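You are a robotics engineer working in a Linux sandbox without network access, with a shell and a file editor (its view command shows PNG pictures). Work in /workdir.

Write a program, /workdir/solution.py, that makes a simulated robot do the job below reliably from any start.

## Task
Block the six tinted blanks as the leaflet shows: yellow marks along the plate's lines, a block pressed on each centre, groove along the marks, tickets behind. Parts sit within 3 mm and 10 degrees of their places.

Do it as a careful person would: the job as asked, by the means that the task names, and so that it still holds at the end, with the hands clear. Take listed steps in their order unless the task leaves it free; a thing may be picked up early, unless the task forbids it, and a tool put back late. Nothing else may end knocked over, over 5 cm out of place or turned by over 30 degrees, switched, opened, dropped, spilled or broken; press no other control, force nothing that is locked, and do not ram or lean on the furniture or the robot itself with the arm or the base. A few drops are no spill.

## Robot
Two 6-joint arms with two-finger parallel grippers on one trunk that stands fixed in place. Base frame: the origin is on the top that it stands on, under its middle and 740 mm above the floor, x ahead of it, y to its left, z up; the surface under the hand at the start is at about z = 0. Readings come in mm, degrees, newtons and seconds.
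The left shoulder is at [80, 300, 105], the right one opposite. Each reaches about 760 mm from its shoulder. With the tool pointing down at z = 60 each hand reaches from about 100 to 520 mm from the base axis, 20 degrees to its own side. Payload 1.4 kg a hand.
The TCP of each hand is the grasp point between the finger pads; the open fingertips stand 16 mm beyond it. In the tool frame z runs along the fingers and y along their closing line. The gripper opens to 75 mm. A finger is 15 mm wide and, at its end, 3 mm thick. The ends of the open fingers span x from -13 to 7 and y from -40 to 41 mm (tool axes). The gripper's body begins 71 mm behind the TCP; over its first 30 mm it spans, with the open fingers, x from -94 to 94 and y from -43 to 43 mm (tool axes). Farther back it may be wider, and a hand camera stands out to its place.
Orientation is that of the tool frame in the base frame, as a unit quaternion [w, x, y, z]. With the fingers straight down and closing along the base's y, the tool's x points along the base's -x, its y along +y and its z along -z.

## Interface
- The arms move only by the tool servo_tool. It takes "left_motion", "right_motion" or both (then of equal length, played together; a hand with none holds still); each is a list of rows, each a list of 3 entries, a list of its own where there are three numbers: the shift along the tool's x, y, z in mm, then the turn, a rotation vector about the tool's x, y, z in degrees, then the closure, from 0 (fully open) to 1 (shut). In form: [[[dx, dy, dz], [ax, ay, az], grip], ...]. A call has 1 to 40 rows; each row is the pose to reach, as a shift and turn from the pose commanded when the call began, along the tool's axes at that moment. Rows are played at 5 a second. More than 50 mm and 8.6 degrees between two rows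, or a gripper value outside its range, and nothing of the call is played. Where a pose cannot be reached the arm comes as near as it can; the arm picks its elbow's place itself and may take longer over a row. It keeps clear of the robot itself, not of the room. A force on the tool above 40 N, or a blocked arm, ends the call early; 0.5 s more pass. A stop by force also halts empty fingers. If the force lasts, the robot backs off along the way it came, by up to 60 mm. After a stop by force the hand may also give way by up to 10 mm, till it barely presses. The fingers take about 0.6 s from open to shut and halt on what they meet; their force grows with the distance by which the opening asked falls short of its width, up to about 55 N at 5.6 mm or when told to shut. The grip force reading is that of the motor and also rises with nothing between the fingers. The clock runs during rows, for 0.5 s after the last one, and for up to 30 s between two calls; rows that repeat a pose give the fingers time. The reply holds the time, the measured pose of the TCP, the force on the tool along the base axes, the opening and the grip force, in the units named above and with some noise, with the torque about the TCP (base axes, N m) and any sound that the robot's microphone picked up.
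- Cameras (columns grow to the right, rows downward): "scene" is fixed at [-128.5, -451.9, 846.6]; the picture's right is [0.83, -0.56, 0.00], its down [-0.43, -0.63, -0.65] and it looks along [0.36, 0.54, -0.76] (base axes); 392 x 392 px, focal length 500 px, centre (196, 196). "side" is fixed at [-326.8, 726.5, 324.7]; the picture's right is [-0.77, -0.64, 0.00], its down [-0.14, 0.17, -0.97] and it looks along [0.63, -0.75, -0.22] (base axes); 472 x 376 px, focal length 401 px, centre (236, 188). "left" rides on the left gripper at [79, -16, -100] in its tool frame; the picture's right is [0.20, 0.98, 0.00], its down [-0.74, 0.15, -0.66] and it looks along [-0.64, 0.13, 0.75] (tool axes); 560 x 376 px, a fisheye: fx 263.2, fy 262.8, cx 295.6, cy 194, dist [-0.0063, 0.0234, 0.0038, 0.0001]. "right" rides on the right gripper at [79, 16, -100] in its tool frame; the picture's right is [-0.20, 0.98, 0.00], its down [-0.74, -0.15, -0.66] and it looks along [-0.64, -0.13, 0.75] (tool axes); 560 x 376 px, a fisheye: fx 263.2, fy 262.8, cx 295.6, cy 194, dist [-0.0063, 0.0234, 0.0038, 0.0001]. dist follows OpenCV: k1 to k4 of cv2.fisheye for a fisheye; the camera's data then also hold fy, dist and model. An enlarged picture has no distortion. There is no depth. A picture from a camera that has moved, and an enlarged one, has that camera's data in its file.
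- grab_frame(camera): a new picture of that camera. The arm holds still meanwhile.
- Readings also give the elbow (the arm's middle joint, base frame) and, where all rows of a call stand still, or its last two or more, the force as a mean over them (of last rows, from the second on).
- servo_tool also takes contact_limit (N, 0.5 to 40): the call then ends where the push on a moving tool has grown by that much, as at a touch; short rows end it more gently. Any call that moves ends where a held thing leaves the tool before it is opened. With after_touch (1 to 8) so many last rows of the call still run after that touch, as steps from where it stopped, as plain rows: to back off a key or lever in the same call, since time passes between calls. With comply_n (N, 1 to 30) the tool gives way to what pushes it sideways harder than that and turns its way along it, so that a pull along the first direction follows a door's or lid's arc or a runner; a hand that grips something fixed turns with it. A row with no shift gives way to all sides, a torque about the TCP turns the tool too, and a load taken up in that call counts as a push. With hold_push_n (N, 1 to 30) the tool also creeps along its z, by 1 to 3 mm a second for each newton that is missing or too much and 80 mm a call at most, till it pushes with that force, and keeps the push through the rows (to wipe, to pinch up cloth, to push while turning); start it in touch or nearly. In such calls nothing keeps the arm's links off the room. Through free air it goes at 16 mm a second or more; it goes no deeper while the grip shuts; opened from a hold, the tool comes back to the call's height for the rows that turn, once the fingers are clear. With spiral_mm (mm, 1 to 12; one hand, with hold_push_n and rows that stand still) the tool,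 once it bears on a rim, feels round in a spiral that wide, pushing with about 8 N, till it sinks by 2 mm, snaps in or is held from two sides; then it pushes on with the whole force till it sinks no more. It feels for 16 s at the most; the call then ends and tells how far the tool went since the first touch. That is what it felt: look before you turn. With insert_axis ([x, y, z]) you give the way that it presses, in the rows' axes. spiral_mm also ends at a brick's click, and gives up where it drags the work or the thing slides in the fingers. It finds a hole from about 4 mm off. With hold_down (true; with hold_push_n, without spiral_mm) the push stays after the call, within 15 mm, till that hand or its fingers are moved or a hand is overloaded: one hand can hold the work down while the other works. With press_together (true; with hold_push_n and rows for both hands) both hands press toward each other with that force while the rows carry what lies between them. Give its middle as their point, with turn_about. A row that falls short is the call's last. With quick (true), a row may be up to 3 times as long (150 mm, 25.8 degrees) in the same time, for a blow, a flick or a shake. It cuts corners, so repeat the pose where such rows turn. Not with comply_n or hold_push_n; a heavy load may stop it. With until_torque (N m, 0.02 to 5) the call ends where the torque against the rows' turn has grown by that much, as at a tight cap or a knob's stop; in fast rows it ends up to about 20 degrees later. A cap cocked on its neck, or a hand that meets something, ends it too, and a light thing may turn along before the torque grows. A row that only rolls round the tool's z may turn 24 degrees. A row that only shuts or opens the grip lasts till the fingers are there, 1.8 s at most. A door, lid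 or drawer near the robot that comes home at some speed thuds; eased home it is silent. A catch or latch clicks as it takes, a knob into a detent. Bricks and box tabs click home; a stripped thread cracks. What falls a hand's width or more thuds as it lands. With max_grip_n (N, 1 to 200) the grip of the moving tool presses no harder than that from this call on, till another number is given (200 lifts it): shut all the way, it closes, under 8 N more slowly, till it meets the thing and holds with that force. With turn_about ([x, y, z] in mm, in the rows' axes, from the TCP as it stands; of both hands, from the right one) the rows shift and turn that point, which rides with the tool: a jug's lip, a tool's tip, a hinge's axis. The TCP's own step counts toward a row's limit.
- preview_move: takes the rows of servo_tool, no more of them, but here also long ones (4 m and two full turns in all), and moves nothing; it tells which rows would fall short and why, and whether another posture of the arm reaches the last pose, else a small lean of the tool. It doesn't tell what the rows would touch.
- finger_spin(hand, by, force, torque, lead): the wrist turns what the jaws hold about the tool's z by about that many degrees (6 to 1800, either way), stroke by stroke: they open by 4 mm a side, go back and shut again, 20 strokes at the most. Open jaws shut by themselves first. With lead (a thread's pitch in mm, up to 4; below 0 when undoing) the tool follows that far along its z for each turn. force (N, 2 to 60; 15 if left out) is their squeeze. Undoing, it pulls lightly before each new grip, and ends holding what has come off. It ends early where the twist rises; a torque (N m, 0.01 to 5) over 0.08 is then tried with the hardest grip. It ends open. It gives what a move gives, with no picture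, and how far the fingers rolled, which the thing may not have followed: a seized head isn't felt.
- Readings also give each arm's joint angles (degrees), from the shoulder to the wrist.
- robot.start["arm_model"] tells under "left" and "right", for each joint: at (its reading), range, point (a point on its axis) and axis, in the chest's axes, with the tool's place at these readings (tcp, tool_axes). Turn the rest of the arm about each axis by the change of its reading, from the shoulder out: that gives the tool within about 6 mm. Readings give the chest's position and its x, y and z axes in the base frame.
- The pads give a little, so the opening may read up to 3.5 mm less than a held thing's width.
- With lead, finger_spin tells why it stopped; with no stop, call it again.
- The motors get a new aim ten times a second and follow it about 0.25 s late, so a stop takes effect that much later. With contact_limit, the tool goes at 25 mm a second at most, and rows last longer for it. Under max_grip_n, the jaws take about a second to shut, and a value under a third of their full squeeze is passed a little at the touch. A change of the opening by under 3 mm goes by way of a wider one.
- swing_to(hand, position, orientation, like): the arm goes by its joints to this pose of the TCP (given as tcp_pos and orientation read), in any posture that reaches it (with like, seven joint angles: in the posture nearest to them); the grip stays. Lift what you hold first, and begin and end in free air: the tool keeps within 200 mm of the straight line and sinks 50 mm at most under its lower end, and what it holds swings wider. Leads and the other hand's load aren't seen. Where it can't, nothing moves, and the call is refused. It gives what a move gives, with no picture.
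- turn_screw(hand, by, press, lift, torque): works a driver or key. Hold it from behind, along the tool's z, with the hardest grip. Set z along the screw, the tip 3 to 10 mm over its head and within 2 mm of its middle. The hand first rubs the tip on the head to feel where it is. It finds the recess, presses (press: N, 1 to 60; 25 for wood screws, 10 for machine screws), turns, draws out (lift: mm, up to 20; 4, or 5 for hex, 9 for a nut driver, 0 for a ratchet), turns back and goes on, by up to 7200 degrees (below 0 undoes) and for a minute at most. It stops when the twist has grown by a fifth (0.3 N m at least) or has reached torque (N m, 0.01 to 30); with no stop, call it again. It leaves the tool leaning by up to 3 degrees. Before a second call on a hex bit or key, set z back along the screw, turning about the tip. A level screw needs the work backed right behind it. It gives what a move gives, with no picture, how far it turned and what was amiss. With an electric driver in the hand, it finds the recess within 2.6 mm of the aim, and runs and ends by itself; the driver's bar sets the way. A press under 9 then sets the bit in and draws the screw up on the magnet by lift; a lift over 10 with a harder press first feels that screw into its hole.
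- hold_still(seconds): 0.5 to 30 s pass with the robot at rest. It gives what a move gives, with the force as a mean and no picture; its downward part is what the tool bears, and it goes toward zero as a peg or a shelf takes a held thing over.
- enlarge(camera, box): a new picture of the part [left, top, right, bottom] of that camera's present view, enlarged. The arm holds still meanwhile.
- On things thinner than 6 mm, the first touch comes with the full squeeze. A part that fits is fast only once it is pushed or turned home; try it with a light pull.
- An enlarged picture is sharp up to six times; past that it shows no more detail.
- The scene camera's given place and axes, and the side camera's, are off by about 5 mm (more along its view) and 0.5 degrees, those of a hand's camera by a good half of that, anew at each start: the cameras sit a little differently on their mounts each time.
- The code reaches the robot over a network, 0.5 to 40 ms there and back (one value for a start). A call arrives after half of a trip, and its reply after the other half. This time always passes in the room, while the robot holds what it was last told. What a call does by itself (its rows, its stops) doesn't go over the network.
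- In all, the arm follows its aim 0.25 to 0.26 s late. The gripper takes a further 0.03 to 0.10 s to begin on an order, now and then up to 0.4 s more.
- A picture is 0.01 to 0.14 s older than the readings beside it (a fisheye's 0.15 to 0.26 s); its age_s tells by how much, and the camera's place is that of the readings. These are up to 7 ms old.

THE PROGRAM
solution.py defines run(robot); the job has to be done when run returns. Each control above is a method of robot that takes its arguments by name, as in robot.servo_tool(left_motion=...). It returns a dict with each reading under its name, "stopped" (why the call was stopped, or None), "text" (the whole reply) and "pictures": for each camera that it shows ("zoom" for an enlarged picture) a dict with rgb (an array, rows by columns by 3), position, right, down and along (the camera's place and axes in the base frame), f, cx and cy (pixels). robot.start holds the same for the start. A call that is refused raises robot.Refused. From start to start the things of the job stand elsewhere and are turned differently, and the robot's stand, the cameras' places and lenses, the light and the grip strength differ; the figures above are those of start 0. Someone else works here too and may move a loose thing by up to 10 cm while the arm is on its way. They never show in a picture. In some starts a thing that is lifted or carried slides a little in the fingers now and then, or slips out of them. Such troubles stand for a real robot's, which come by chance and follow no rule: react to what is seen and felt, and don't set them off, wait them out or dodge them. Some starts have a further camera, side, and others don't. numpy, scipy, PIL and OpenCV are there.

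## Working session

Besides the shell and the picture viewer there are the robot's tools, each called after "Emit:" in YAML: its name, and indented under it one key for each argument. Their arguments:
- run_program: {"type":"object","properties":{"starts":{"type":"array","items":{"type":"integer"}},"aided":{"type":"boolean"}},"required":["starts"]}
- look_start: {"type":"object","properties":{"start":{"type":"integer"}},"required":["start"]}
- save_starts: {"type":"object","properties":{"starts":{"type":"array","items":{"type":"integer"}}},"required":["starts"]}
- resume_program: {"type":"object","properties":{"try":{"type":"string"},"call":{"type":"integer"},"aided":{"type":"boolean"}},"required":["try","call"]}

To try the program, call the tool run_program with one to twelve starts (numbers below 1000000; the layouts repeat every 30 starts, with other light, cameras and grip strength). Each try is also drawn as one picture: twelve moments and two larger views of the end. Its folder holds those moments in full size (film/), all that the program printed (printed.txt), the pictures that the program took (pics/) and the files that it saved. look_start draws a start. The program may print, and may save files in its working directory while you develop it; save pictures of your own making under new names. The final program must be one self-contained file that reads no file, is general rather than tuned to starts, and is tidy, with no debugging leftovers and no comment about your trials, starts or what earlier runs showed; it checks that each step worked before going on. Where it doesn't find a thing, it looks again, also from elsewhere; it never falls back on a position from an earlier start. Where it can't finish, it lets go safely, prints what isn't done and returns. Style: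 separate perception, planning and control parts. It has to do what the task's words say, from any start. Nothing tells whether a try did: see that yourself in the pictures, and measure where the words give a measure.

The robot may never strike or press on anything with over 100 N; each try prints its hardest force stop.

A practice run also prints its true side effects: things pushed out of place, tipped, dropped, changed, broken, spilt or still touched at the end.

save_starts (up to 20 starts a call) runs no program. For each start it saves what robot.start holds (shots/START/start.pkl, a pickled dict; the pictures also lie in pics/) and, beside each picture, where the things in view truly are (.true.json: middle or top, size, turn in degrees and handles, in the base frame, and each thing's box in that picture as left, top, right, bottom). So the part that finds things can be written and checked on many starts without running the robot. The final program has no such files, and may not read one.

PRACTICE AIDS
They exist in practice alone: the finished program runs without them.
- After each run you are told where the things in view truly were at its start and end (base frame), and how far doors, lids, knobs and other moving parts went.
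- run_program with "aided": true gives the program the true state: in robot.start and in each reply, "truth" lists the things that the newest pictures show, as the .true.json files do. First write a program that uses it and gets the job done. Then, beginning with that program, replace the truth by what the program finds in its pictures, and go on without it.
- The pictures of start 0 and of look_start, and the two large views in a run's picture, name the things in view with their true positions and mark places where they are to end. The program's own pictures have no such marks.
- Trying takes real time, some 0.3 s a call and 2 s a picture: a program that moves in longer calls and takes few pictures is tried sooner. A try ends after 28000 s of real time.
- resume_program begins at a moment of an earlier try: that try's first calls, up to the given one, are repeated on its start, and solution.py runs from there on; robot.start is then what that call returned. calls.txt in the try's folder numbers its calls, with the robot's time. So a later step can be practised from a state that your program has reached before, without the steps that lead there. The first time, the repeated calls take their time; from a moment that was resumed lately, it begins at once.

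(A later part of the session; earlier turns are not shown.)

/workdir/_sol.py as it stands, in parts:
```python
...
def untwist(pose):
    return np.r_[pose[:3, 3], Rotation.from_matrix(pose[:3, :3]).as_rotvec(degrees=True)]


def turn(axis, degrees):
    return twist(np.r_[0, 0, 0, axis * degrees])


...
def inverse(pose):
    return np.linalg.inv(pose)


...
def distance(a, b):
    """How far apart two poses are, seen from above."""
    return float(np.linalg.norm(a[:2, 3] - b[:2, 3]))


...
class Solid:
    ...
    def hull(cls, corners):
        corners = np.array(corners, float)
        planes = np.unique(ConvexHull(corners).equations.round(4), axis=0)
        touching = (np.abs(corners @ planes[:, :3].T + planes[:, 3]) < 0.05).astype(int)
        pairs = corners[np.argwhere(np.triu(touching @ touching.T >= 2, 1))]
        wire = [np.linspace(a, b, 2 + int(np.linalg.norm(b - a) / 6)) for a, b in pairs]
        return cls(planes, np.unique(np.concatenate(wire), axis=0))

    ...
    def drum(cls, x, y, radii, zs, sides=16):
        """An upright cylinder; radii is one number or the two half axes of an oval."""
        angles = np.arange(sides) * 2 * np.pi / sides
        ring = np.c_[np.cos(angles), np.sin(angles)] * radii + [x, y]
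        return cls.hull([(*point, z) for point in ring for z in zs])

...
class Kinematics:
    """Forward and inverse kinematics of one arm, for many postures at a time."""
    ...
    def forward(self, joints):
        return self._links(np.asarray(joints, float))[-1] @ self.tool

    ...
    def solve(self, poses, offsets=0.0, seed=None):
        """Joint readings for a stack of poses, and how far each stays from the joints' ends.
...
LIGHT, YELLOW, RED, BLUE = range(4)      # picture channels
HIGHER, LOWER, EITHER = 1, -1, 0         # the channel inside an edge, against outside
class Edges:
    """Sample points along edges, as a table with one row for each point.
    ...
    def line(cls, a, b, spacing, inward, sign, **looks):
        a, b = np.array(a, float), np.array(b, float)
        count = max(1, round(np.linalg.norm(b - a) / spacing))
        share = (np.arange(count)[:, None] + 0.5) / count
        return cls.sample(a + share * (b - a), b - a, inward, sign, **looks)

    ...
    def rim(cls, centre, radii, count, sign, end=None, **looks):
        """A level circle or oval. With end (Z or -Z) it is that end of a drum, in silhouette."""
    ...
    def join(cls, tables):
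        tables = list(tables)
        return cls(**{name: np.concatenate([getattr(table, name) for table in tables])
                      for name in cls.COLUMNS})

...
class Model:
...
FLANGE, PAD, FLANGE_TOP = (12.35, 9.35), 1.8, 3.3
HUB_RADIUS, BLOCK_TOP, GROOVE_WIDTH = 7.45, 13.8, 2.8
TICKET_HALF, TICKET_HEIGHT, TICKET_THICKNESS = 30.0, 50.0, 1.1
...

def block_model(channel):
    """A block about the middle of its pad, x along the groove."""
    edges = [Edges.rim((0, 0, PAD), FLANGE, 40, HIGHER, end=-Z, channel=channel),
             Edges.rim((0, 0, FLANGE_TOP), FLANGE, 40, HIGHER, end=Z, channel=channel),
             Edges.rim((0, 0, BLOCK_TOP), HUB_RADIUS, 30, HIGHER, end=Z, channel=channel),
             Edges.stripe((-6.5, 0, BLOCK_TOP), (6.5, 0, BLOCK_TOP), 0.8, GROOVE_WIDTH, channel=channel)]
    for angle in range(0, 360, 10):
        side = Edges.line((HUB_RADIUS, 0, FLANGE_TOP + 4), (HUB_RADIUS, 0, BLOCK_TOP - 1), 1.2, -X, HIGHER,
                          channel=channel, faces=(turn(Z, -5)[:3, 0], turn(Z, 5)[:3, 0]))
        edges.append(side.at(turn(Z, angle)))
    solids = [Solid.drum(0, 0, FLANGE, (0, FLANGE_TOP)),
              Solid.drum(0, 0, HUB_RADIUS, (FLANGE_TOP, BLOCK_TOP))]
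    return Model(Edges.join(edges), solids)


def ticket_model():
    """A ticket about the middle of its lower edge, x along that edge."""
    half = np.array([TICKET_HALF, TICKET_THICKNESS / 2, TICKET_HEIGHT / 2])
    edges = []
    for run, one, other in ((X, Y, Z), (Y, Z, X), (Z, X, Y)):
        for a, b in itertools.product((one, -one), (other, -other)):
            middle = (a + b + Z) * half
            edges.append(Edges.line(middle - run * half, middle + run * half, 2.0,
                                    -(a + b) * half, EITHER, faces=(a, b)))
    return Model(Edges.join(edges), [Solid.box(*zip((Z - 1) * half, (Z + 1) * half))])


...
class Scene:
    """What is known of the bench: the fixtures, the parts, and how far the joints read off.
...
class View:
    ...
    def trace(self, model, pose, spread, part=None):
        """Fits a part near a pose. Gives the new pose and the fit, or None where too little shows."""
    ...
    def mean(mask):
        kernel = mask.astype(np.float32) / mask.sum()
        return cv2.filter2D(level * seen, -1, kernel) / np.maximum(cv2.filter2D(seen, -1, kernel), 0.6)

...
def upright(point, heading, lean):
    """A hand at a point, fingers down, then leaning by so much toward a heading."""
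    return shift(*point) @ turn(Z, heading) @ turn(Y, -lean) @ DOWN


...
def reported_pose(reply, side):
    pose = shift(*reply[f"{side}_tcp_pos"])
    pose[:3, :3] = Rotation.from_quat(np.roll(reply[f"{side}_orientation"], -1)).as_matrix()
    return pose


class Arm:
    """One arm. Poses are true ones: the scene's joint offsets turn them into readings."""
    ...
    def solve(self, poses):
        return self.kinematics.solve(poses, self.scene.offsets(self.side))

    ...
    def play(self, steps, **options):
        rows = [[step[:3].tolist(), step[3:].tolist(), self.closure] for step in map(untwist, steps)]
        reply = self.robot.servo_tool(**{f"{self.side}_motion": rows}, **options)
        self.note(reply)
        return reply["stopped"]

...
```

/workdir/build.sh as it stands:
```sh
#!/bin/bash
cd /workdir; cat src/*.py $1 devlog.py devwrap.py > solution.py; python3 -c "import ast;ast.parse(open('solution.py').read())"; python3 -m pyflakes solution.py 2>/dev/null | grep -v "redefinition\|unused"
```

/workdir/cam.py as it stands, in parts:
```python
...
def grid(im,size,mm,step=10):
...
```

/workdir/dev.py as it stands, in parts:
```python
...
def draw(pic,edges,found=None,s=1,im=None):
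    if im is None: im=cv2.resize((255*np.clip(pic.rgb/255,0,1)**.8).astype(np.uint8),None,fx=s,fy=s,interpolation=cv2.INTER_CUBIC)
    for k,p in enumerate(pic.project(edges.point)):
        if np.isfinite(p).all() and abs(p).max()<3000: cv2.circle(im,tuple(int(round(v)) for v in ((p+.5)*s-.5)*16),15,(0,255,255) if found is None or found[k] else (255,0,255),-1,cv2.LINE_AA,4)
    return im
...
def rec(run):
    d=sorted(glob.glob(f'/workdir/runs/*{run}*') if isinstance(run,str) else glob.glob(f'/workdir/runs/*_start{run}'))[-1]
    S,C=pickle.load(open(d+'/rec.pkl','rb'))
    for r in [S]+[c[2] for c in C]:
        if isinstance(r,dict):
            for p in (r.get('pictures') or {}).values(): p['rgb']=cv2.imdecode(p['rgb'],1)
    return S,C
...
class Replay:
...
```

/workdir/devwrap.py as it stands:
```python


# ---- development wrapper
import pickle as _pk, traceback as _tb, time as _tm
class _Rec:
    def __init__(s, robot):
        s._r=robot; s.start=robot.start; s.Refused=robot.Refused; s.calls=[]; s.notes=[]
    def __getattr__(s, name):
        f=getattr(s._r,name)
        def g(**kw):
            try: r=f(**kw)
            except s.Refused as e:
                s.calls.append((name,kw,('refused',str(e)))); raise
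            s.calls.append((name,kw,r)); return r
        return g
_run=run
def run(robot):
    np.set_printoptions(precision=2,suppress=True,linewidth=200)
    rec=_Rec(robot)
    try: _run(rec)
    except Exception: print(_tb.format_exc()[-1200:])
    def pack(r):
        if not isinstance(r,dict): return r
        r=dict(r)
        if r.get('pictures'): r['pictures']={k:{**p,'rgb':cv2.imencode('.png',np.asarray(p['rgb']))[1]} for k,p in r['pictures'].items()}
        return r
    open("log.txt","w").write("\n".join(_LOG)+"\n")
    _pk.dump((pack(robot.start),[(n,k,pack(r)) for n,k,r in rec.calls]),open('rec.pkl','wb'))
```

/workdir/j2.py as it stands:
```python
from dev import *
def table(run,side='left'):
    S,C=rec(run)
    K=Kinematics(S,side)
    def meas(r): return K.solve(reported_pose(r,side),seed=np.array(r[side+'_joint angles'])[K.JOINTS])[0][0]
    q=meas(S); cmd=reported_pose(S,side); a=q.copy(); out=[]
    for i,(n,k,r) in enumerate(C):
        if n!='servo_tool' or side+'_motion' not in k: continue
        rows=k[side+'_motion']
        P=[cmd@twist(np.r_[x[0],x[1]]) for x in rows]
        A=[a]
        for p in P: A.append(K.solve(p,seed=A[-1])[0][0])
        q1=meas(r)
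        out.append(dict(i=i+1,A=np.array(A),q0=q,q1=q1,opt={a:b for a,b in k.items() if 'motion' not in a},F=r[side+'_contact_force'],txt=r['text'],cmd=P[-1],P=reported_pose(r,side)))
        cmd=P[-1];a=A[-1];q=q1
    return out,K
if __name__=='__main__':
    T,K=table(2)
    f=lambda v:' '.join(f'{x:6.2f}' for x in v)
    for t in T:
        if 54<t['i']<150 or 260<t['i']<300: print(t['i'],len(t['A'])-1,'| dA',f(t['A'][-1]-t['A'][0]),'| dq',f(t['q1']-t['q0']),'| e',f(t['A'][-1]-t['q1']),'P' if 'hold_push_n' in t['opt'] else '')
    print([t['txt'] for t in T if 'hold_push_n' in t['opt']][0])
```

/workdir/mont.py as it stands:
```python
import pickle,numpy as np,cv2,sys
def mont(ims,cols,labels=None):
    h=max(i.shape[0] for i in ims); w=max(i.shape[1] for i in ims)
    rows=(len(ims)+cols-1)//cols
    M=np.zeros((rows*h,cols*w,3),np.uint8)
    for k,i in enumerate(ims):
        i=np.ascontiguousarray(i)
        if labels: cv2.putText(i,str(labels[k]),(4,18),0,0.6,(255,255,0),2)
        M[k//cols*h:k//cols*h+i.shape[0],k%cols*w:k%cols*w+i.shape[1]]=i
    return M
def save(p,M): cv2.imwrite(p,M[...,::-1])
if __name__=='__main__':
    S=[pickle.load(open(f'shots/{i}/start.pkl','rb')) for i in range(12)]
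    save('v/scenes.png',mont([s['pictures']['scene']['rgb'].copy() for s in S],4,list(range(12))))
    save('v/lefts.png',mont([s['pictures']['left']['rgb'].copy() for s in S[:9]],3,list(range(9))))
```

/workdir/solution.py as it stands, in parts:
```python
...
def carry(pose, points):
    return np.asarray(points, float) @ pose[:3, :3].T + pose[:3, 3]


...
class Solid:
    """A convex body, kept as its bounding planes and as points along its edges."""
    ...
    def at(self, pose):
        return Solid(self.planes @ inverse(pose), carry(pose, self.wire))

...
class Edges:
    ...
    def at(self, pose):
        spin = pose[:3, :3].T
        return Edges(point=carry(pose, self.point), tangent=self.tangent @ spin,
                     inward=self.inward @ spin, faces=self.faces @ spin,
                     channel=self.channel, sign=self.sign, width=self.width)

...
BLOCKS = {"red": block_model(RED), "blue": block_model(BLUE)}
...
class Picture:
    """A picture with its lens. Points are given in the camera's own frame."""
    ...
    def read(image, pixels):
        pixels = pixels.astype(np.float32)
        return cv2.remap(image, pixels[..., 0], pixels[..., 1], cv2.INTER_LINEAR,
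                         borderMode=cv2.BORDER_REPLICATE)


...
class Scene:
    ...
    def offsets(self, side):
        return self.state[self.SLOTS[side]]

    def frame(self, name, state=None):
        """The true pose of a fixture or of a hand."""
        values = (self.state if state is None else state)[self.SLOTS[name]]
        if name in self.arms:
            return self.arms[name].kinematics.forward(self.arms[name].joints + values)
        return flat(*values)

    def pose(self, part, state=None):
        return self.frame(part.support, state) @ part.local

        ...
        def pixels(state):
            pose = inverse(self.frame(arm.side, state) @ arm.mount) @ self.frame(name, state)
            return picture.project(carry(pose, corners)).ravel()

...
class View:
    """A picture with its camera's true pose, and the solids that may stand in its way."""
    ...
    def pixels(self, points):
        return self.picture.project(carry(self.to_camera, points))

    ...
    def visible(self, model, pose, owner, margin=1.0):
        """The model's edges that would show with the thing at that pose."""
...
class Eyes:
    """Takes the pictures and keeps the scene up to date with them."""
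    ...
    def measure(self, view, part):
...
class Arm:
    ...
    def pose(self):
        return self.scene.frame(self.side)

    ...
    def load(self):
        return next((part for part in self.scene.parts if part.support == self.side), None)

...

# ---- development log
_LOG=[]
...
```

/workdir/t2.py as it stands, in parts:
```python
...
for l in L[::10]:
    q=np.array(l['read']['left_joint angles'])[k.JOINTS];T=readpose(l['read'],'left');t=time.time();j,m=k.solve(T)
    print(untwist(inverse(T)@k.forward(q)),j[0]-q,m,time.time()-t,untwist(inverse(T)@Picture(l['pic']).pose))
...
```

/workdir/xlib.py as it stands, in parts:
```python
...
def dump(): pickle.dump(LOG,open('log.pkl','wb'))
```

```bash
cd /workdir && cat > x2.py <<'E'


def run(robot):
    scene = Scene(); arm = Arm(robot, "left", scene); K = arm.kinematics
    cmd = [reported_pose(robot.start, "left")]
    def go(aims):
        P = K.forward(np.array(aims)); arm.play([inverse(cmd[0]) @ p for p in P]); cmd[0] = P[-1]
    q0 = arm.solve(upright((340, 200, 110), -20, 0))[0][0]
    go(np.linspace(arm.joints, q0, 12)[1:])
    rng = np.random.default_rng(0)
    # 1: fast steps, all joints at once, alternating
    for k in range(40):
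        s = (-1) ** k * rng.uniform(0.5, 1.3, 6) * np.array([1, 1, 1, -1, 1, 1])
        go([q0 + s])
    # 2: one joint at a time, slow staircase
    for j in (0, 2, 3, 4):
        go([q0]); a = q0.copy()
        for d in [0.1] * 22 + [-0.1] * 22:
            a[j] += d; go([a])
    # 3: pulses
    go([q0])
    for j in (3, 4):
        for amp in np.r_[np.arange(0.5, 1.5, 0.1), -np.arange(0.5, 1.5, 0.1)]:
            a = q0.copy(); a[j] = arm.joints[j]; b = a.copy(); b[j] += amp
            go([a, b, a])
    # 4: decaying shake
    for k in range(14):
        c = q0 + rng.uniform(-1, 1, 6)
        go([c + s * np.array([1, 1, 1, -1, 1, 1]) * (-1) ** i for i, s in enumerate(np.linspace(1.3, 0.3, 11)) for _ in range(2)] + [c])
E
./build.sh x2.py
```

```text
(no output)
```

Emit:
run_program:
  starts: [2]

```text
start 2: the program ran to its end; ended at 286 s after 276 calls; force stops 0; side effects: none; picture: runs/015_start2/film.png
truly, at the start (base frame, mm): tinted blank middle [259.0, 359.0, 24.0], turned -48.0 degrees; edging block middle [234.0, 434.0, 16.0], turned -83.0 degrees; tinted blank middle [359.0, -35.0, 24.0], turned -143.0 degrees; edging block middle [170.0, -102.0, 16.0], turned -93.0 degrees; job ticket middle [436.0, 448.0, 33.0], turned -83.0 degrees; tinted blank middle [189.0, -26.0, 24.0], turned -13.0 degrees; edging block middle [279.0, 440.0, 16.0], turned -83.0 degrees; tinted blank middle [343.0, 371.0, 24.0], turned -108.0 degrees; edging block middle [215.0, -104.0, 16.0], turned -93.0 degrees; job ticket middle [471.0, 453.0, 33.0], turned -83.0 degrees; tinted blank middle [428.0, 382.0, 24.0], turned -23.0 degrees; edging block middle [324.0, 446.0, 16.0], turned -83.0 degrees; tinted blank middle [274.0, -31.0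, 24.0], turned -73.0 degrees; edging block middle [260.0, -107.0, 16.0], turned -93.0 degrees; job ticket middle [367.0, 439.0, 33.0], turned -83.0 degrees; left frame hinge middle [366.0, -316.0, 42.0], turned to 0.0 degrees (shut 0.0, open 80.0)
truly, at the end (base frame, mm): tinted blank middle [259.0, 359.0, 24.0], turned -48.0 degrees; edging block middle [234.0, 434.0, 16.0], turned -83.0 degrees; tinted blank middle [359.0, -35.0, 24.0], turned -143.0 degrees; edging block middle [170.0, -102.0, 16.0], turned -93.0 degrees; job ticket middle [436.0, 448.0, 33.0], turned -83.0 degrees; tinted blank middle [189.0, -26.0, 24.0], turned -13.0 degrees; edging block middle [279.0, 440.0, 16.0], turned -83.0 degrees; tinted blank middle [343.0, 371.0, 24.0], turned -108.0 degrees; edging block middle [215.0, -104.0, 16.0], turned -93.0 degrees; job ticket middle [471.0, 453.0, 33.0], turned -83.0 degrees; tinted blank middle [428.0, 382.0, 24.0], turned -23.0 degrees; edging block middle [324.0, 446.0, 16.0], turned -83.0 degrees; tinted blank middle [274.0, -31.0, 24.0], turned -73.0 degrees; edging block middle [260.0, -107.0, 16.0], turned -93.0 degrees; job ticket middle [367.0, 439.0, 33.0], turned -83.0 degrees; left frame hinge middle [366.0, -316.0, 42.0], turned to 0.0 degrees (shut 0.0, open 80.0)
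truly, parts that move: left frame hinge turns from 0 (shut) to 80 (open) degrees: 0 at the start, 0 to 0 on the way, 0 at the end
```

```bash
cd /workdir && cat > j3.py <<'E'
from j2 import *
import matplotlib; matplotlib.use('Agg'); import matplotlib.pyplot as plt
T,K=table('015_')
S,C=rec('015_')
for t in T: t['j']=np.array(C[t['i']-1][2]['left_joint angles'])[K.JOINTS]
print('ik - joints',np.mean([t['q1']-t['j'] for t in T],0),np.std([t['q1']-t['j'] for t in T],0))
fig,ax=plt.subplots(3,6,figsize=(15,8))
for j in range(6):
    a=np.array([t['A'][-1][j] for t in T[1:41]]);q=np.array([t['j'][j] for t in T[1:41]]);q0=np.array([t['j'][j] for t in T[0:40]])
    ax[0,j].plot(a-q0,a-q,'o',ms=3);ax[0,j].grid();ax[0,j].set_title(f'j{j} e vs step')
k=41
for j in (0,2,3,4):
    s=T[k:k+45];k+=45
    ax[1,j].plot([t['A'][-1][j] for t in s],[t['j'][j] for t in s],'.-');ax[1,j].grid()
k+=1
for j,c in ((3,1),(4,5)):
    s=T[k:k+20];p=T[k-1:k+19];k+=20
    ax[1,c].plot([t['A'][2][j]-u['j'][j] for t,u in zip(s,p)],[t['j'][j]-u['j'][j] for t,u in zip(s,p)],'o');ax[1,c].grid();ax[1,c].set_title(f'pulse j{j}')
for j in range(6): ax[2,j].plot([t['A'][-1][j]-t['j'][j] for t in T[k:]],'o');ax[2,j].grid()
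plt.tight_layout();plt.savefig('v/a.png',dpi=80)
print([np.round(t['P'][:3,3]-t['cmd'][:3,3],1).tolist() for t in T[k:]])
E
python3 j3.py
```

```text
Traceback (most recent call last):
  File "/workdir/j3.py", line 2, in <module>
    import matplotlib; matplotlib.use('Agg'); import matplotlib.pyplot as plt
    ^^^^^^^^^^^^^^^^^
ModuleNotFoundError: No module named 'matplotlib'
```

View /workdir/v/a.png

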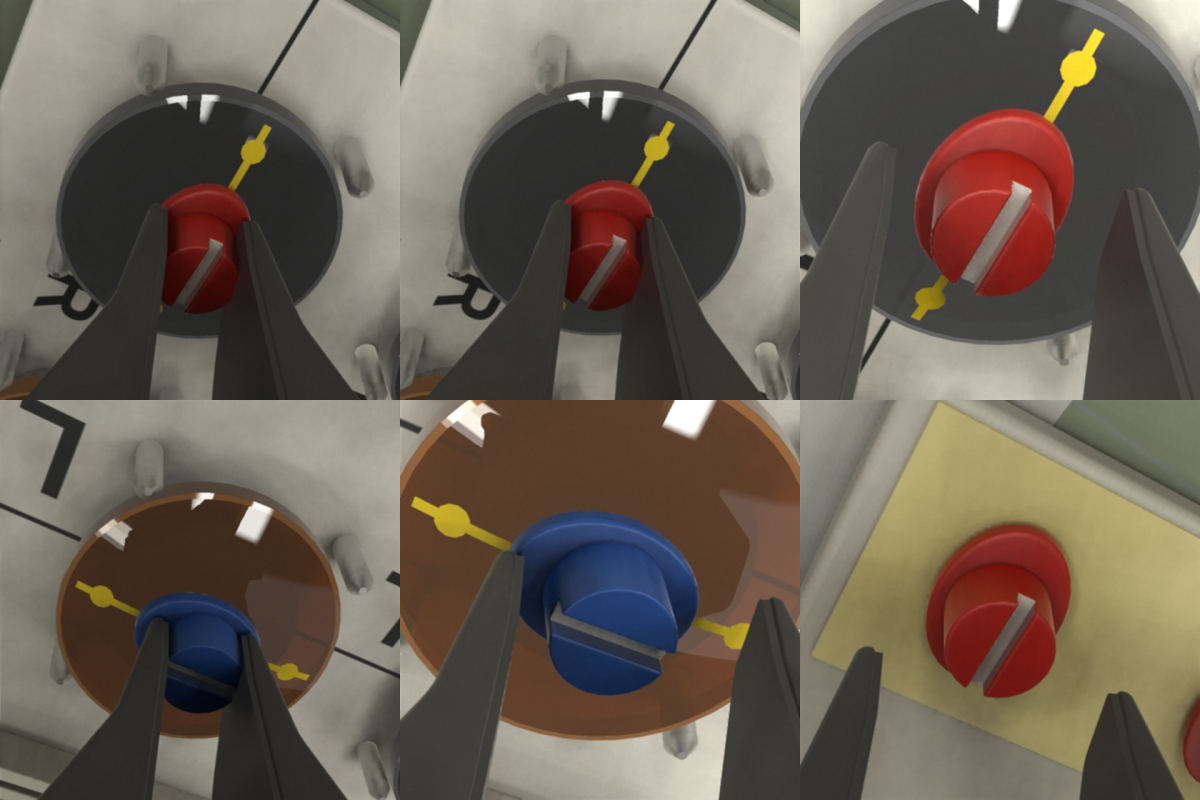

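```bash
cd /workdir && cat > plot.py <<'E'
import numpy as np,cv2
def panel(x,y,title='',line=False,w=230,h=200):
    im=np.full((h,w,3),255,np.uint8);x=np.array(x,float);y=np.array(y,float)
    def sc(v,n):
        lo,hi=v.min(),v.max();p=(hi-lo)*.08+1e-3;lo-=p;hi+=p
        st=10**np.floor(np.log10((hi-lo)/2));st*=1 if (hi-lo)/st<7 else 2 if (hi-lo)/st<14 else 5
        return (lambda u:(u-lo)/(hi-lo)*n),np.arange(np.ceil(lo/st),np.floor(hi/st)+1)*st
    fx,tx=sc(x,w-34);fy,ty=sc(y,h-30)
    P=lambda a,b:(int(32+fx(a)),int(h-14-fy(b)))
    for t in tx: u=P(t,0)[0];cv2.line(im,(u,16),(u,h-14),(220,)*3);cv2.putText(im,f'{t:g}',(u-8,h-2),0,.33,(0,0,0))
    for t in ty: v=P(0,t)[1];cv2.line(im,(32,v),(w,v),(220,)*3);cv2.putText(im,f'{t:g}',(0,v+3),0,.33,(0,0,0))
    pts=[P(a,b) for a,b in zip(x,y)]
    if line: cv2.polylines(im,[np.array(pts)],False,(200,120,0))
    for p in pts: cv2.circle(im,p,2,(0,0,200),-1)
    cv2.putText(im,title,(34,12),0,.4,(0,0,0));return im
def sheet(rows,fn='/workdir/v/a.png'):
    n=max(map(len,rows));cv2.imwrite(fn,np.vstack([np.hstack(r+[np.full_like(r[0],255)]*(n-len(r))) for r in rows]))
E
cat > j3.py <<'E'
from j2 import *
from plot import *
T,K=table('015_')
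S,C=rec('015_')
for t in T: t['j']=np.array(C[t['i']-1][2]['left_joint angles'])[K.JOINTS]
print('ik - joints',np.mean([t['q1']-t['j'] for t in T],0),np.std([t['q1']-t['j'] for t in T],0))
R=[[],[],[]]
for j in range(6):
    a=np.array([t['A'][-1][j] for t in T[1:41]]);q=np.array([t['j'][j] for t in T[1:41]]);q0=np.array([t['j'][j] for t in T[0:40]])
    R[0].append(panel(a-q0,a-q,f'j{j} e vs step'))
k=41
for j in (0,2,3,4):
    s=T[k:k+45];k+=45
    R[1].append(panel([t['A'][-1][j] for t in s],[t['j'][j] for t in s],f'stair j{j}',True))
k+=1
for j,c in ((3,1),(4,5)):
    s=T[k:k+20];p=T[k-1:k+19];k+=20
    R[1].append(panel([t['A'][2][j]-u['j'][j] for t,u in zip(s,p)],[t['j'][j]-u['j'][j] for t,u in zip(s,p)],f'pulse j{j}'))
for j in range(6): R[2].append(panel(range(14),[t['A'][-1][j]-t['j'][j] for t in T[k:]],'shake e'))
sheet(R)
print([np.round(t['P'][:3,3]-t['cmd'][:3,3],1).tolist() for t in T[k:]])
E
python3 j3.py
```

```text
ik - joints [ 0.03  0.    0.02 -0.01  0.    0.02] [0.04 0.05 0.06 0.06 0.04 0.05]
[[1.7, 1.4, -0.2], [0.7, 0.9, -1.3], [0.0, 0.7, -0.8], [-0.0, 0.4, -0.4], [0.7, 2.2, -2.7], [-0.0, 0.3, 1.3], [1.2, 0.3, -0.4], [1.7, 0.0, 0.7], [0.2, 0.4, -0.7], [1.5, -0.2, -0.7], [-0.4, 1.0, -1.0], [-0.1, 0.1, -2.1], [1.0, -0.7, -1.7], [0.0, 0.4, 0.7]]
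```

View /workdir/v/a.png

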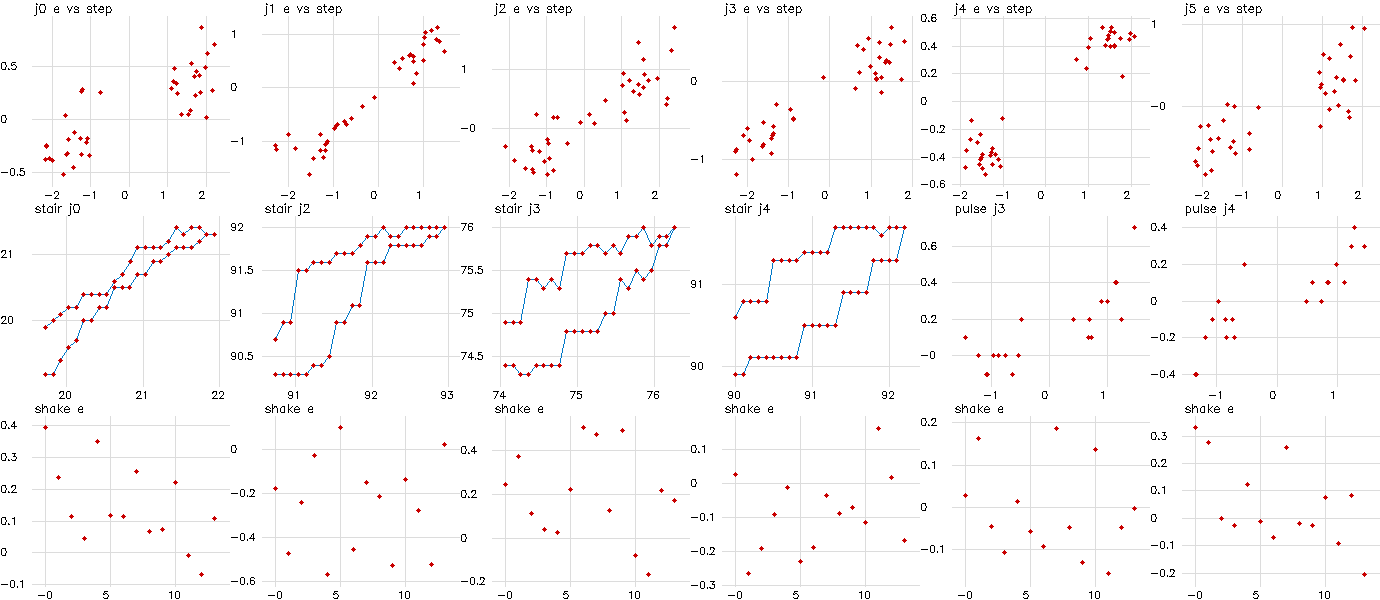

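```bash
cd /workdir && cat > j4.py <<'E'
from j2 import *
from plot import *
T,K=table('015_')
S,C=rec('015_')
for t in T: t['t']=C[t['i']-1][2]['time']
E=np.array([t['A'][-1]-t['q1'] for t in T]);tm=np.array([t['t'] for t in T])
sg=np.sign(np.array([t['A'][-1]-t['q0'] for t in T]))
e=E[1:41].copy()
for j in range(6):
    for s in (1,-1): m=sg[1:41,j]==s; e[m,j]-=e[m,j].mean()
print(np.corrcoef(e.T)); print('autocorr',[round(np.corrcoef(e[1:,j],e[:-1,j])[0,1],2) for j in range(6)])
R=[[panel(tm[1:41],e[:,j],f'res j{j}',True,460,160) for j in js] for js in ((0,2,4),(5,3,1))]
R+=[[panel(tm[41:262],[t['q1'][j] for t in T[41:262]],f'q j{j}',True,460,160) for j in js] for js in ((0,1,5),)]
R+=[[panel(tm[41:262],[t['F'][j] for t in T[41:262]],f'F {j}',True,460,160) for j in range(3)]]
sheet(R)
E
python3 j4.py
```

```text
[[ 1.    0.16 -0.32  0.18  0.54  0.88]
 [ 0.16  1.   -0.68  0.47  0.27  0.1 ]
 [-0.32 -0.68  1.   -0.72 -0.42 -0.16]
 [ 0.18  0.47 -0.72  1.    0.31  0.02]
 [ 0.54  0.27 -0.42  0.31  1.    0.42]
 [ 0.88  0.1  -0.16  0.02  0.42  1.  ]]
autocorr [np.float64(0.73), np.float64(0.23), np.float64(0.32), np.float64(0.28), np.float64(0.2), np.float64(0.58)]
```

View /workdir/v/a.png

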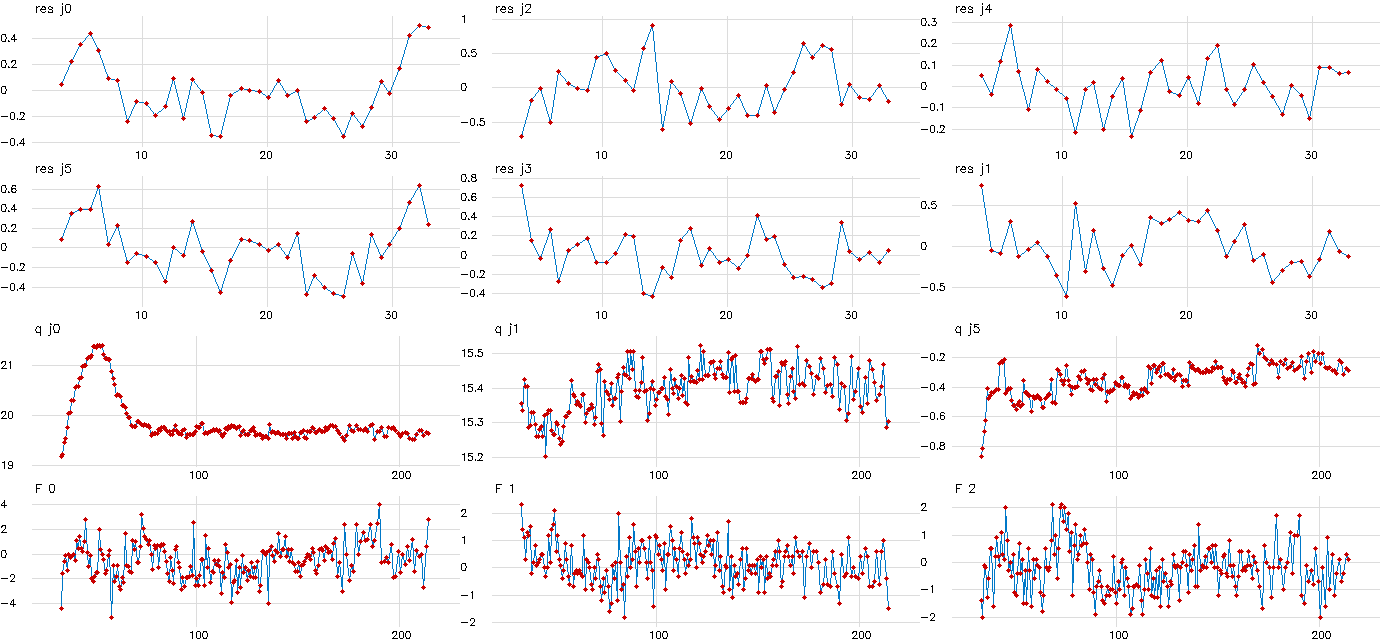

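```bash
cd /workdir && cat > rp.py <<'E'
# replay a run with the source it was made with, capturing every measure()
import glob,sys,types,pickle,cv2,numpy as np
from dev import rec,Replay,End,draw
def capture(run,cache=True):
    import os
    d=sorted(glob.glob(f'/workdir/runs/*{run}*'))[-1]
    fn=d+'/cap.pkl'
    if cache and os.path.exists(fn): return pickle.load(open(fn,'rb'))
    src=open(d+'/solution.py').read().split('# ---- development log')[0]
    m=types.ModuleType('old');sys.modules['old']=m;exec(src,m.__dict__)
    R=Replay(run);out=[]
    f=m.Eyes.measure
    def g(s,v,p,*a,**k):
        before=s.scene.pose(p);r=f(s,v,p,*a,**k)
        arm=min(s.scene.arms.values(),key=lambda a:np.linalg.norm(a.pose[:3,3]-v.eye))
        out.append(dict(i=R.i,kind=p.kind,colour=p.colour,support=p.support,before=before,after=s.scene.pose(p),cam=v.pose,white=v.picture.white,ok=r,hand=arm.pose,opening=arm.opening,side=arm.side,mount=arm.mount,joints=arm.joints,offsets=s.scene.offsets(arm.side).copy(),
          plate=s.scene.frame('plate'),fixtures={n:s.scene.frame(n) for n in s.scene.fixtures},solids=[('self' if o is p else o if isinstance(o,str) else str(o),x.planes.astype('f4'),x.wire[:0]) for o,x in v.solids]))
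        return r
    m.Eyes.measure=g
    try: m.run(R)
    except (End,Exception) as e: print('replay ended',repr(e))
    pickle.dump(out,open(fn,'wb'));return out
if __name__=='__main__': print(len(capture(sys.argv[1],False)))
E
time python3 rp.py 014_ && cat > q2.py <<'E'
from dev import *
from rp import capture
from PIL import Image
M=capture('014_');S,C=rec('014_')
def view(m):
    pic=Picture(C[m['i']-1][2]['pictures']['zoom'],m['white'])
    return View(pic,m['cam'],[(o,Solid(p.astype(float),w)) for o,p,w in m['solids']])
ims=[]
for i in (251,353,386,412):
    m=[x for x in M if x['i']==i and x['kind']=='block'][0];v=view(m)
    e=v.visible(BLOCKS[m['colour']],m['after'],'self')
    c=v.pixels(carry(m['after'],[(0,0,7)]))[0].astype(int)
    im=draw(v.picture,e.at(v.to_camera@m['after']),s=2)
    ims.append(im[2*c[1]-300:2*c[1]+300,2*c[0]-300:2*c[0]+300])
Image.fromarray(np.vstack([np.hstack(ims[:2]),np.hstack(ims[2:])])).resize((1000,1000)).save('v/a.png')
E
python3 q2.py
```

```text
replay ended Setback('the blue block is not where it was')
129
real	1m30.839s
user	1m56.626s
sys	0m0.965s
```

View /workdir/v/a.png

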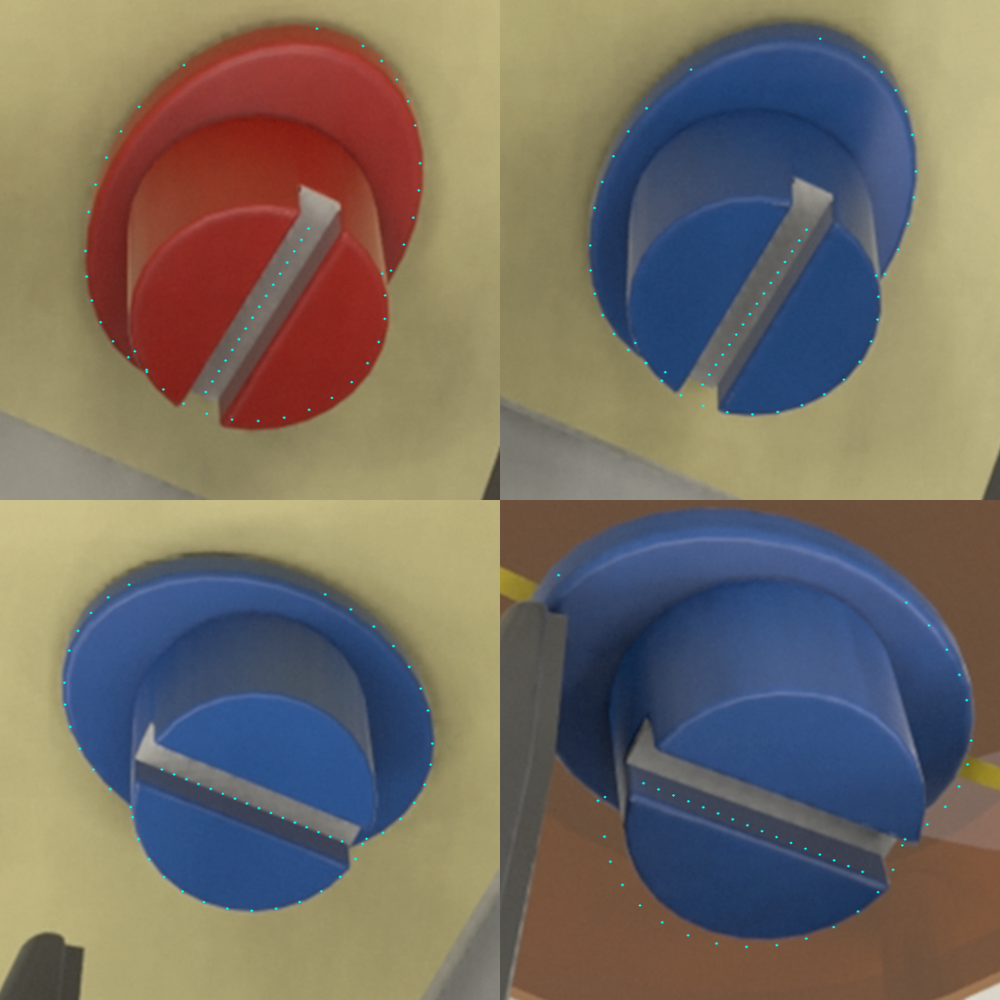

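```bash
cd /workdir && python3 - <<'E'
import re
s=open('src/22_models.py').read()
old=s[s.index('def block_model'):s.index('def ticket_model')]
new='''def block_model(channel):
    """A block about the middle of its pad, x along the groove."""
    edges = [Edges.rim((0, 0, PAD), FLANGE, 40, HIGHER, end=-Z, channel=channel),
             Edges.rim((0, 0, FLANGE_TOP), FLANGE, 40, HIGHER, end=Z, channel=channel)]
    top = Edges.rim((0, 0, BLOCK_TOP), HUB_RADIUS, 40, HIGHER, end=Z, channel=channel)
    edges.append(top[np.abs(top.point[:, 1]) > GROOVE_HALF + 0.3])
    for angle in range(0, 360, 10):
        side = Edges.line((HUB_RADIUS, 0, FLANGE_TOP + 4), (HUB_RADIUS, 0, GROOVE_FLOOR), 1.2, -X, HIGHER,
                          channel=channel, faces=(turn(Z, -5)[:3, 0], turn(Z, 5)[:3, 0]))
        edges.append(side.at(turn(Z, angle)))
    solids = [Solid.drum(0, 0, FLANGE, (PAD, FLANGE_TOP)),
              Solid.drum(0, 0, HUB_RADIUS, (FLANGE_TOP, GROOVE_FLOOR))]
    arc = np.radians(np.linspace(-78, 78, 7))
    for s in (1, -1):
        edges += [Edges.line((-6, s * GROOVE_HALF, z), (6, s * GROOVE_HALF, z), 1.5, s * Y, HIGHER,
                             channel=channel) for z in (GROOVE_FLOOR, BLOCK_TOP)]
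        solids.append(Solid.hull([(HUB_RADIUS * np.sin(a), s * HUB_RADIUS * np.cos(a), z)
                                  for a in arc for z in (GROOVE_FLOOR - 2, BLOCK_TOP)]))
    return Model(Edges.join(edges), solids)


'''
s=s.replace(old,new).replace('HUB_RADIUS, BLOCK_TOP, GROOVE_WIDTH = 7.45, 13.8, 2.8','HUB_RADIUS, BLOCK_TOP, GROOVE_HALF, GROOVE_FLOOR = 7.45, 13.8, 1.4, 11.3')
open('src/22_models.py','w').write(s)
E
head -c 900 shots/2/pics/000_scene.true.json; cat > q3.py <<'E'
from dev import *
import _sol
from rp import capture
M=capture('014_');S,C=rec('014_')
def view(m):
    pic=Picture(C[m['i']-1][2]['pictures']['zoom'],m['white'])
    return View(pic,m['cam'],[(o,Solid(p.astype(float),w)) for o,p,w in m['solids']])
B=[(m,view(m)) for m in M if m['kind']=='block']
B=[b for b in B if b[0]['support']!='left']+[b for b in B if b[0]['support']=='left'][::3]
def score():
    mod={'red':block_model(RED),'blue':block_model(BLUE)};out=[]
    for m,v in B:
        r=v.trace(mod[m['colour']],m['after'],(1.5,1.5,.5,.5,.5,4),'self')
        out.append(np.r_[r[1].share,len(r[1].found),r[1].state])
    return np.array(out)
print(len(B));o=score();print(o[:,0],o[:,1],o[:,2:].mean(0))
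for name,vals in dict(GROOVE_HALF=(1.25,1.5,1.6),GROOVE_FLOOR=(10.6,11,11.7),PAD=(1,1.4,2.2),BLOCK_TOP=(13.4,14.2),HUB_RADIUS=(7.3,7.6),FLANGE_TOP=(2.9,3.7),FLANGE=((12.5,9.5),(12.2,9.2))).items():
    k=getattr(_sol,name);r=[]
    for x in (k,)+vals: setattr(_sol,name,x);r.append((x,round(score()[:,0].mean(),3)))
    setattr(_sol,name,k);print(name,r)
E
python3 q3.py
```

```text
{"time_s": 0.0, "things": [{"name": "tinted blank", "centre": [259.0, 359.0, 24.0], "size": [55.0, 55.0, 8.0], "yaw": -48.0, "tilt": 0, "foot_top_z": [20.0, 28.0], "box": [156, 176, 178, 192]}, {"name": "edging block", "centre": [234.0, 434.0, 16.0], "size": [25.0, 19.0, 14.0], "yaw": -83.0, "tilt": 0, "foot_top_z": [9.0, 23.0], "box": [141, 168, 149, 177]}, {"name": "tinted blank", "centre": [359.0, -35.0, 24.0], "size": [55.0, 55.0, 8.0], "yaw": -143.0, "tilt": 0, "foot_top_z": [20.0, 28.0], "box": [288, 268, 317, 291]}, {"name": "edging block", "centre": [170.0, -102.0, 16.0], "size": [25.0, 19.0, 14.0], "yaw": -93.0, "tilt": 0, "foot_top_z": [9.0, 23.0], "box": [234, 342, 245, 357]}, {"name": "job ticket", "centre": [436.0, 448.0, 33.0], "size": [60.0, 1.0, 50.0], "yaw": -83.0, "tilt": 3, "foot_top_z": [8.0, 58.0], "box": [204, 129, 220, 151]}, {"name": "tinted blank", "centre": [18929
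[0.78 0.84 0.89 0.83 0.97 0.96 0.99 0.81 0.8  0.97 0.93 0.88 0.85 0.85 0.93 0.97 0.91 0.99 0.99 0.75 0.8  0.79 0.8  0.8  0.98 0.81 0.88 0.82 0.79] [74. 75. 74. 75. 75. 74. 73. 67. 75. 74. 74. 74. 68. 75. 74. 75. 74. 74. 74. 67. 41. 42. 44. 44. 44. 42. 41. 40. 48.] [-0.25 -0.17 -0.03  0.   -0.01  0.5 ]
GROOVE_HALF [(1.4, np.float64(0.874)), (1.25, np.float64(0.845)), (1.5, np.float64(0.798)), (1.6, np.float64(0.718))]
GROOVE_FLOOR [(11.3, np.float64(0.874)), (10.6, np.float64(0.894)), (11, np.float64(0.894)), (11.7, np.float64(0.785))]
PAD [(1.8, np.float64(0.874)), (1, np.float64(0.898)), (1.4, np.float64(0.822)), (2.2, np.float64(0.918))]
BLOCK_TOP [(13.8, np.float64(0.874)), (13.4, np.float64(0.832)), (14.2, np.float64(0.842))]
HUB_RADIUS [(7.45, np.float64(0.874)), (7.3, np.float64(0.895)), (7.6, np.float64(0.833))]
FLANGE_TOP [(3.3, np.float64(0.874)), (2.9, np.float64(0.876)), (3.7, np.float64(0.872))]
FLANGE [((12.35, 9.35), np.float64(0.874)), ((12.5, 9.5), np.float64(0.819)), ((12.2, 9.2), np.float64(0.908))]
```

```bash
cd /workdir && cat > q4.py <<'E'
exec(open('q3.py').read().split("print(len(B))")[0])
P=dict(GROOVE_HALF=1.35,GROOVE_FLOOR=10.9,PAD=2.2,BLOCK_TOP=13.8,HUB_RADIUS=7.35,FLANGE_TOP=3.4,FX=12.25,FY=9.25)
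def ev(P):
    for k,v in P.items(): setattr(_sol,k,v)
    _sol.FLANGE=(P['FX'],P['FY']);o=score();return o[:,0].mean(),o
best,o=ev(P);print(best)
for it in range(2):
    for k,st in dict(PAD=.25,FX=.1,FY=.1,GROOVE_HALF=.05,GROOVE_FLOOR=.15,HUB_RADIUS=.07,BLOCK_TOP=.15,FLANGE_TOP=.3).items():
        for s in (1,-1):
            Q=dict(P);Q[k]=round(P[k]+s*st,2);v,oo=ev(Q)
            if v>best+.001: best,P,o=v,Q,oo;break
    print(best,P)
print(o[:,0],o[:,2:].mean(0),o[:,2:].std(0))
E
time python3 q4.py
```

```text
0.9288625843574437
0.9375504811791413 {'GROOVE_HALF': 1.35, 'GROOVE_FLOOR': 10.9, 'PAD': 2.45, 'BLOCK_TOP': 13.8, 'HUB_RADIUS': 7.35, 'FLANGE_TOP': 3.4, 'FX': 12.35, 'FY': 9.25}
0.9375504811791413 {'GROOVE_HALF': 1.35, 'GROOVE_FLOOR': 10.9, 'PAD': 2.45, 'BLOCK_TOP': 13.8, 'HUB_RADIUS': 7.35, 'FLANGE_TOP': 3.4, 'FX': 12.35, 'FY': 9.25}
[0.95 0.97 0.76 0.91 0.96 0.97 0.96 0.87 0.93 0.97 0.96 0.97 0.74 0.92 0.97 0.99 0.87 0.99 0.99 0.79 0.98 0.98 0.98 1.   1.   0.93 1.   1.   0.89] [-0.09 -0.16  0.19  0.   -0.01  0.43] [0.3  0.21 0.12 0.05 0.03 0.62]
real	1m5.122s
user	1m44.980s
sys	0m0.542s
```

```bash
cd /workdir && sed -i 's/^FLANGE, PAD, FLANGE_TOP = .*/FLANGE, PAD, FLANGE_TOP = (12.35, 9.3), 2.3, 3.4/; s/= 7.45, 13.8, 1.4, 11.3/= 7.35, 13.8, 1.35, 10.9/' src/22_models.py && cat > q5.py <<'E'
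from dev import *
from rp import capture
M=capture('014_');S,C=rec('014_');K=Kinematics(S,'left')
seen=set();prev=None
for m in M:
    if m['i'] in seen: continue
    seen.add(m['i'])
    if prev is not None and np.abs(m['joints']-prev['joints']).max()<8 and distance(m['hand'],m['plate'])<110 and (m['i']<150 or m['i']>285):
        a=inverse(prev['plate'])@K.forward(m['joints']+prev['offsets']);b=inverse(m['plate'])@m['hand']
        print(m['i'],'dq',m['joints']-prev['joints'],'dpos',(b-a)[:3,3],'drot',untwist(inverse(a)@b)[3:])
    prev=m
print(K.points,K.tool[:3,3])
E
python3 q5.py
```

```text
73 dq [-0.07  0.89  2.18 -3.6  -1.05 -0.23] dpos [0.25 0.84 0.04] drot [-0.11  0.13 -0.02]
76 dq [-0.12  0.78 -0.65  0.6  -0.77 -0.08] dpos [ 0.71 -0.38 -0.02] drot [-0.15 -0.1  -0.03]
79 dq [ 0.05 -0.11 -0.64  0.15  0.55  0.09] dpos [-0.33 -0.47 -0.68] drot [ 0.16 -0.12 -0.02]
82 dq [-0.19 -0.02  0.18 -0.38 -0.   -0.1 ] dpos [-0.5   0.15  0.23] drot [0.03 0.01 0.03]
85 dq [-0.05 -0.25  0.35  0.36  0.14 -0.23] dpos [-0.05 -0.38 -0.08] drot [-0.01 -0.05  0.06]
88 dq [ 0.02  0.61  1.04 -1.76 -0.01  0.18] dpos [-0.18  0.42  0.57] drot [-0.01  0.   -0.04]
92 dq [-0.02 -0.9  -4.14  5.49  0.02  0.05] dpos [ 1.18 -0.68 -0.99] drot [-0.1  -0.02 -0.05]
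111 dq [ 0.35  0.31  4.73 -5.82 -0.08  0.29] dpos [0.09 0.2  0.28] drot [ 0.05 -0.07 -0.04]
114 dq [-0.61  2.23 -0.91  0.46 -1.05 -0.26] dpos [-0.58 -1.39 -0.47] drot [ 0.   -0.05  0.2 ]
118 dq [-0.26 -0.4  -3.82  5.36 -0.22 -0.54] dpos [ 0.79 -0.12 -0.31] drot [ 0.09 -0.03 -0.08]
135 dq [ 1.12  0.84  3.69 -5.59  0.87  0.34] dpos [0.39 0.46 0.37] drot [ 0.01  0.17 -0.29]
138 dq [-0.26  0.87 -0.17  0.42 -0.82 -0.29] dpos [-0.55 -0.74 -0.36] drot [-0.04 -0.    0.24]
141 dq [-0.13 -0.03 -0.05  0.06  0.51  0.36] dpos [-0.16 -0.11 -0.12] drot [-0.03  0.04  0.03]
144 dq [-0.36 -0.05 -0.17  0.   -0.51 -0.36] dpos [ 0.24  0.2  -0.17] drot [ 0.04 -0.13 -0.02]
147 dq [-0.03  0.65  1.23 -1.94  0.36 -0.03] dpos [-0.49 -0.46  0.36] drot [-0.07  0.11  0.02]
294 dq [-0.85  1.21  4.92 -5.43  0.09  0.12] dpos [-0.66 -0.85  0.19] drot [ 0.08 -0.05  0.21]
297 dq [-0.01  0.75 -0.64  0.36 -0.05 -0.02] dpos [ 0.36 -0.08 -0.24] drot [-0.07  0.01  0.01]
300 dq [ 0.2   0.43 -0.71  0.19 -0.25  0.36] dpos [0.32 1.11 0.2 ] drot [-0.06  0.09 -0.16]
303 dq [-0.18 -0.07 -0.04  0.17 -0.45  0.06] dpos [ 0.05 -0.98 -0.48] drot [ 0.01 -0.03  0.19]
306 dq [ 0.02 -0.12  0.51 -0.27  0.25 -0.87] dpos [-0.59  0.17  0.05] drot [ 0.16  0.03 -0.12]
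309 dq [ 0.11 -0.17  0.02  0.12  0.11  0.18] dpos [0.17 0.25 0.2 ] drot [-0.01 -0.05 -0.06]
312 dq [ 0.03 -0.04  0.05 -0.25 -0.03  0.13] dpos [0.06 0.26 0.08] drot [ 0.    0.01 -0.02]
315 dq [ 0.14 -0.7   1.55 -2.07  0.42  0.25] dpos [-0.45  0.2   0.77] drot [-0.03 -0.    0.07]
319 dq [-0.02 -0.63 -0.85  1.49  0.92 -0.01] dpos [ 1.37  0.89 -1.23] drot [-0.2   0.16 -0.1 ]
340 dq [-0.28  1.36  4.15 -4.82 -0.05  0.11] dpos [-1.09 -0.48 -0.25] drot [0.05 0.12 0.33]
343 dq [-0.75  0.35  0.22 -0.55  0.02 -0.02] dpos [-0.27 -0.2   0.16] drot [ 0.01 -0.02 -0.01]
346 dq [ 0.02 -0.78  1.24 -1.38  0.17  0.14] dpos [-0.27 -0.01  0.78] drot [ 0.03 -0.09 -0.05]
350 dq [-0.18  0.21 -1.62  1.91  0.43  0.07] dpos [ 1.5  -0.06 -1.39] drot [-0.18  0.08  0.04]
369 dq [ 0.24  0.1   5.79 -5.44  0.6   0.62] dpos [-0.35  0.88 -0.25] drot [ 0.22 -0.02 -0.15]
372 dq [ 0.1  -0.1   0.05 -0.72 -0.25 -0.11] dpos [0.13 0.77 0.  ] drot [ 0.03  0.05 -0.12]
375 dq [ 0.01  0.11  0.46 -0.88 -0.15 -0.07] dpos [0.09 0.25 0.01] drot [0.01 0.07 0.  ]
378 dq [ 0.16 -0.49  1.49 -1.76  0.53 -0.07] dpos [-0.33 -0.44  1.1 ] drot [-0.06  0.07  0.1 ]
382 dq [ 0.03 -0.29 -1.33  1.52 -0.05  0.03] dpos [ 0.76  0.34 -1.13] drot [-0.04  0.12 -0.02]
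399 dq [ 0.34 -0.18  4.87 -4.38  0.73  0.1 ] dpos [ 0.44  1.43 -0.43] drot [ 0.01  0.12 -0.29]
402 dq [ 0.38  0.35 -0.86  0.56  0.11 -0.66] dpos [ 0.5  -0.2   0.27] drot [ 0.14 -0.13 -0.17]
405 dq [-0.3   1.05 -0.33 -0.01  0.2   0.28] dpos [-0.4  -1.49  0.03] drot [-0.02 -0.06  0.43]
408 dq [ 0.   -0.51  1.04 -1.24 -0.2   0.01] dpos [-0.69  0.55  1.1 ] drot [-0.06  0.04 -0.02]
412 dq [-0.11 -0.18 -0.31  1.04  0.39 -0.  ] dpos [ 1.03  0.95 -1.31] drot [-0.04 -0.05 -0.06]
[[ 60.  300.1  64.2]
 [ 69.4 317.8 105.1]
 [115.3 404.6 350.2]
 [233.2 627.6 352.9]
 [252.1 663.5 279.5]
 [233.9 629.1 243.6]] [191.  630.5 112.2]
```

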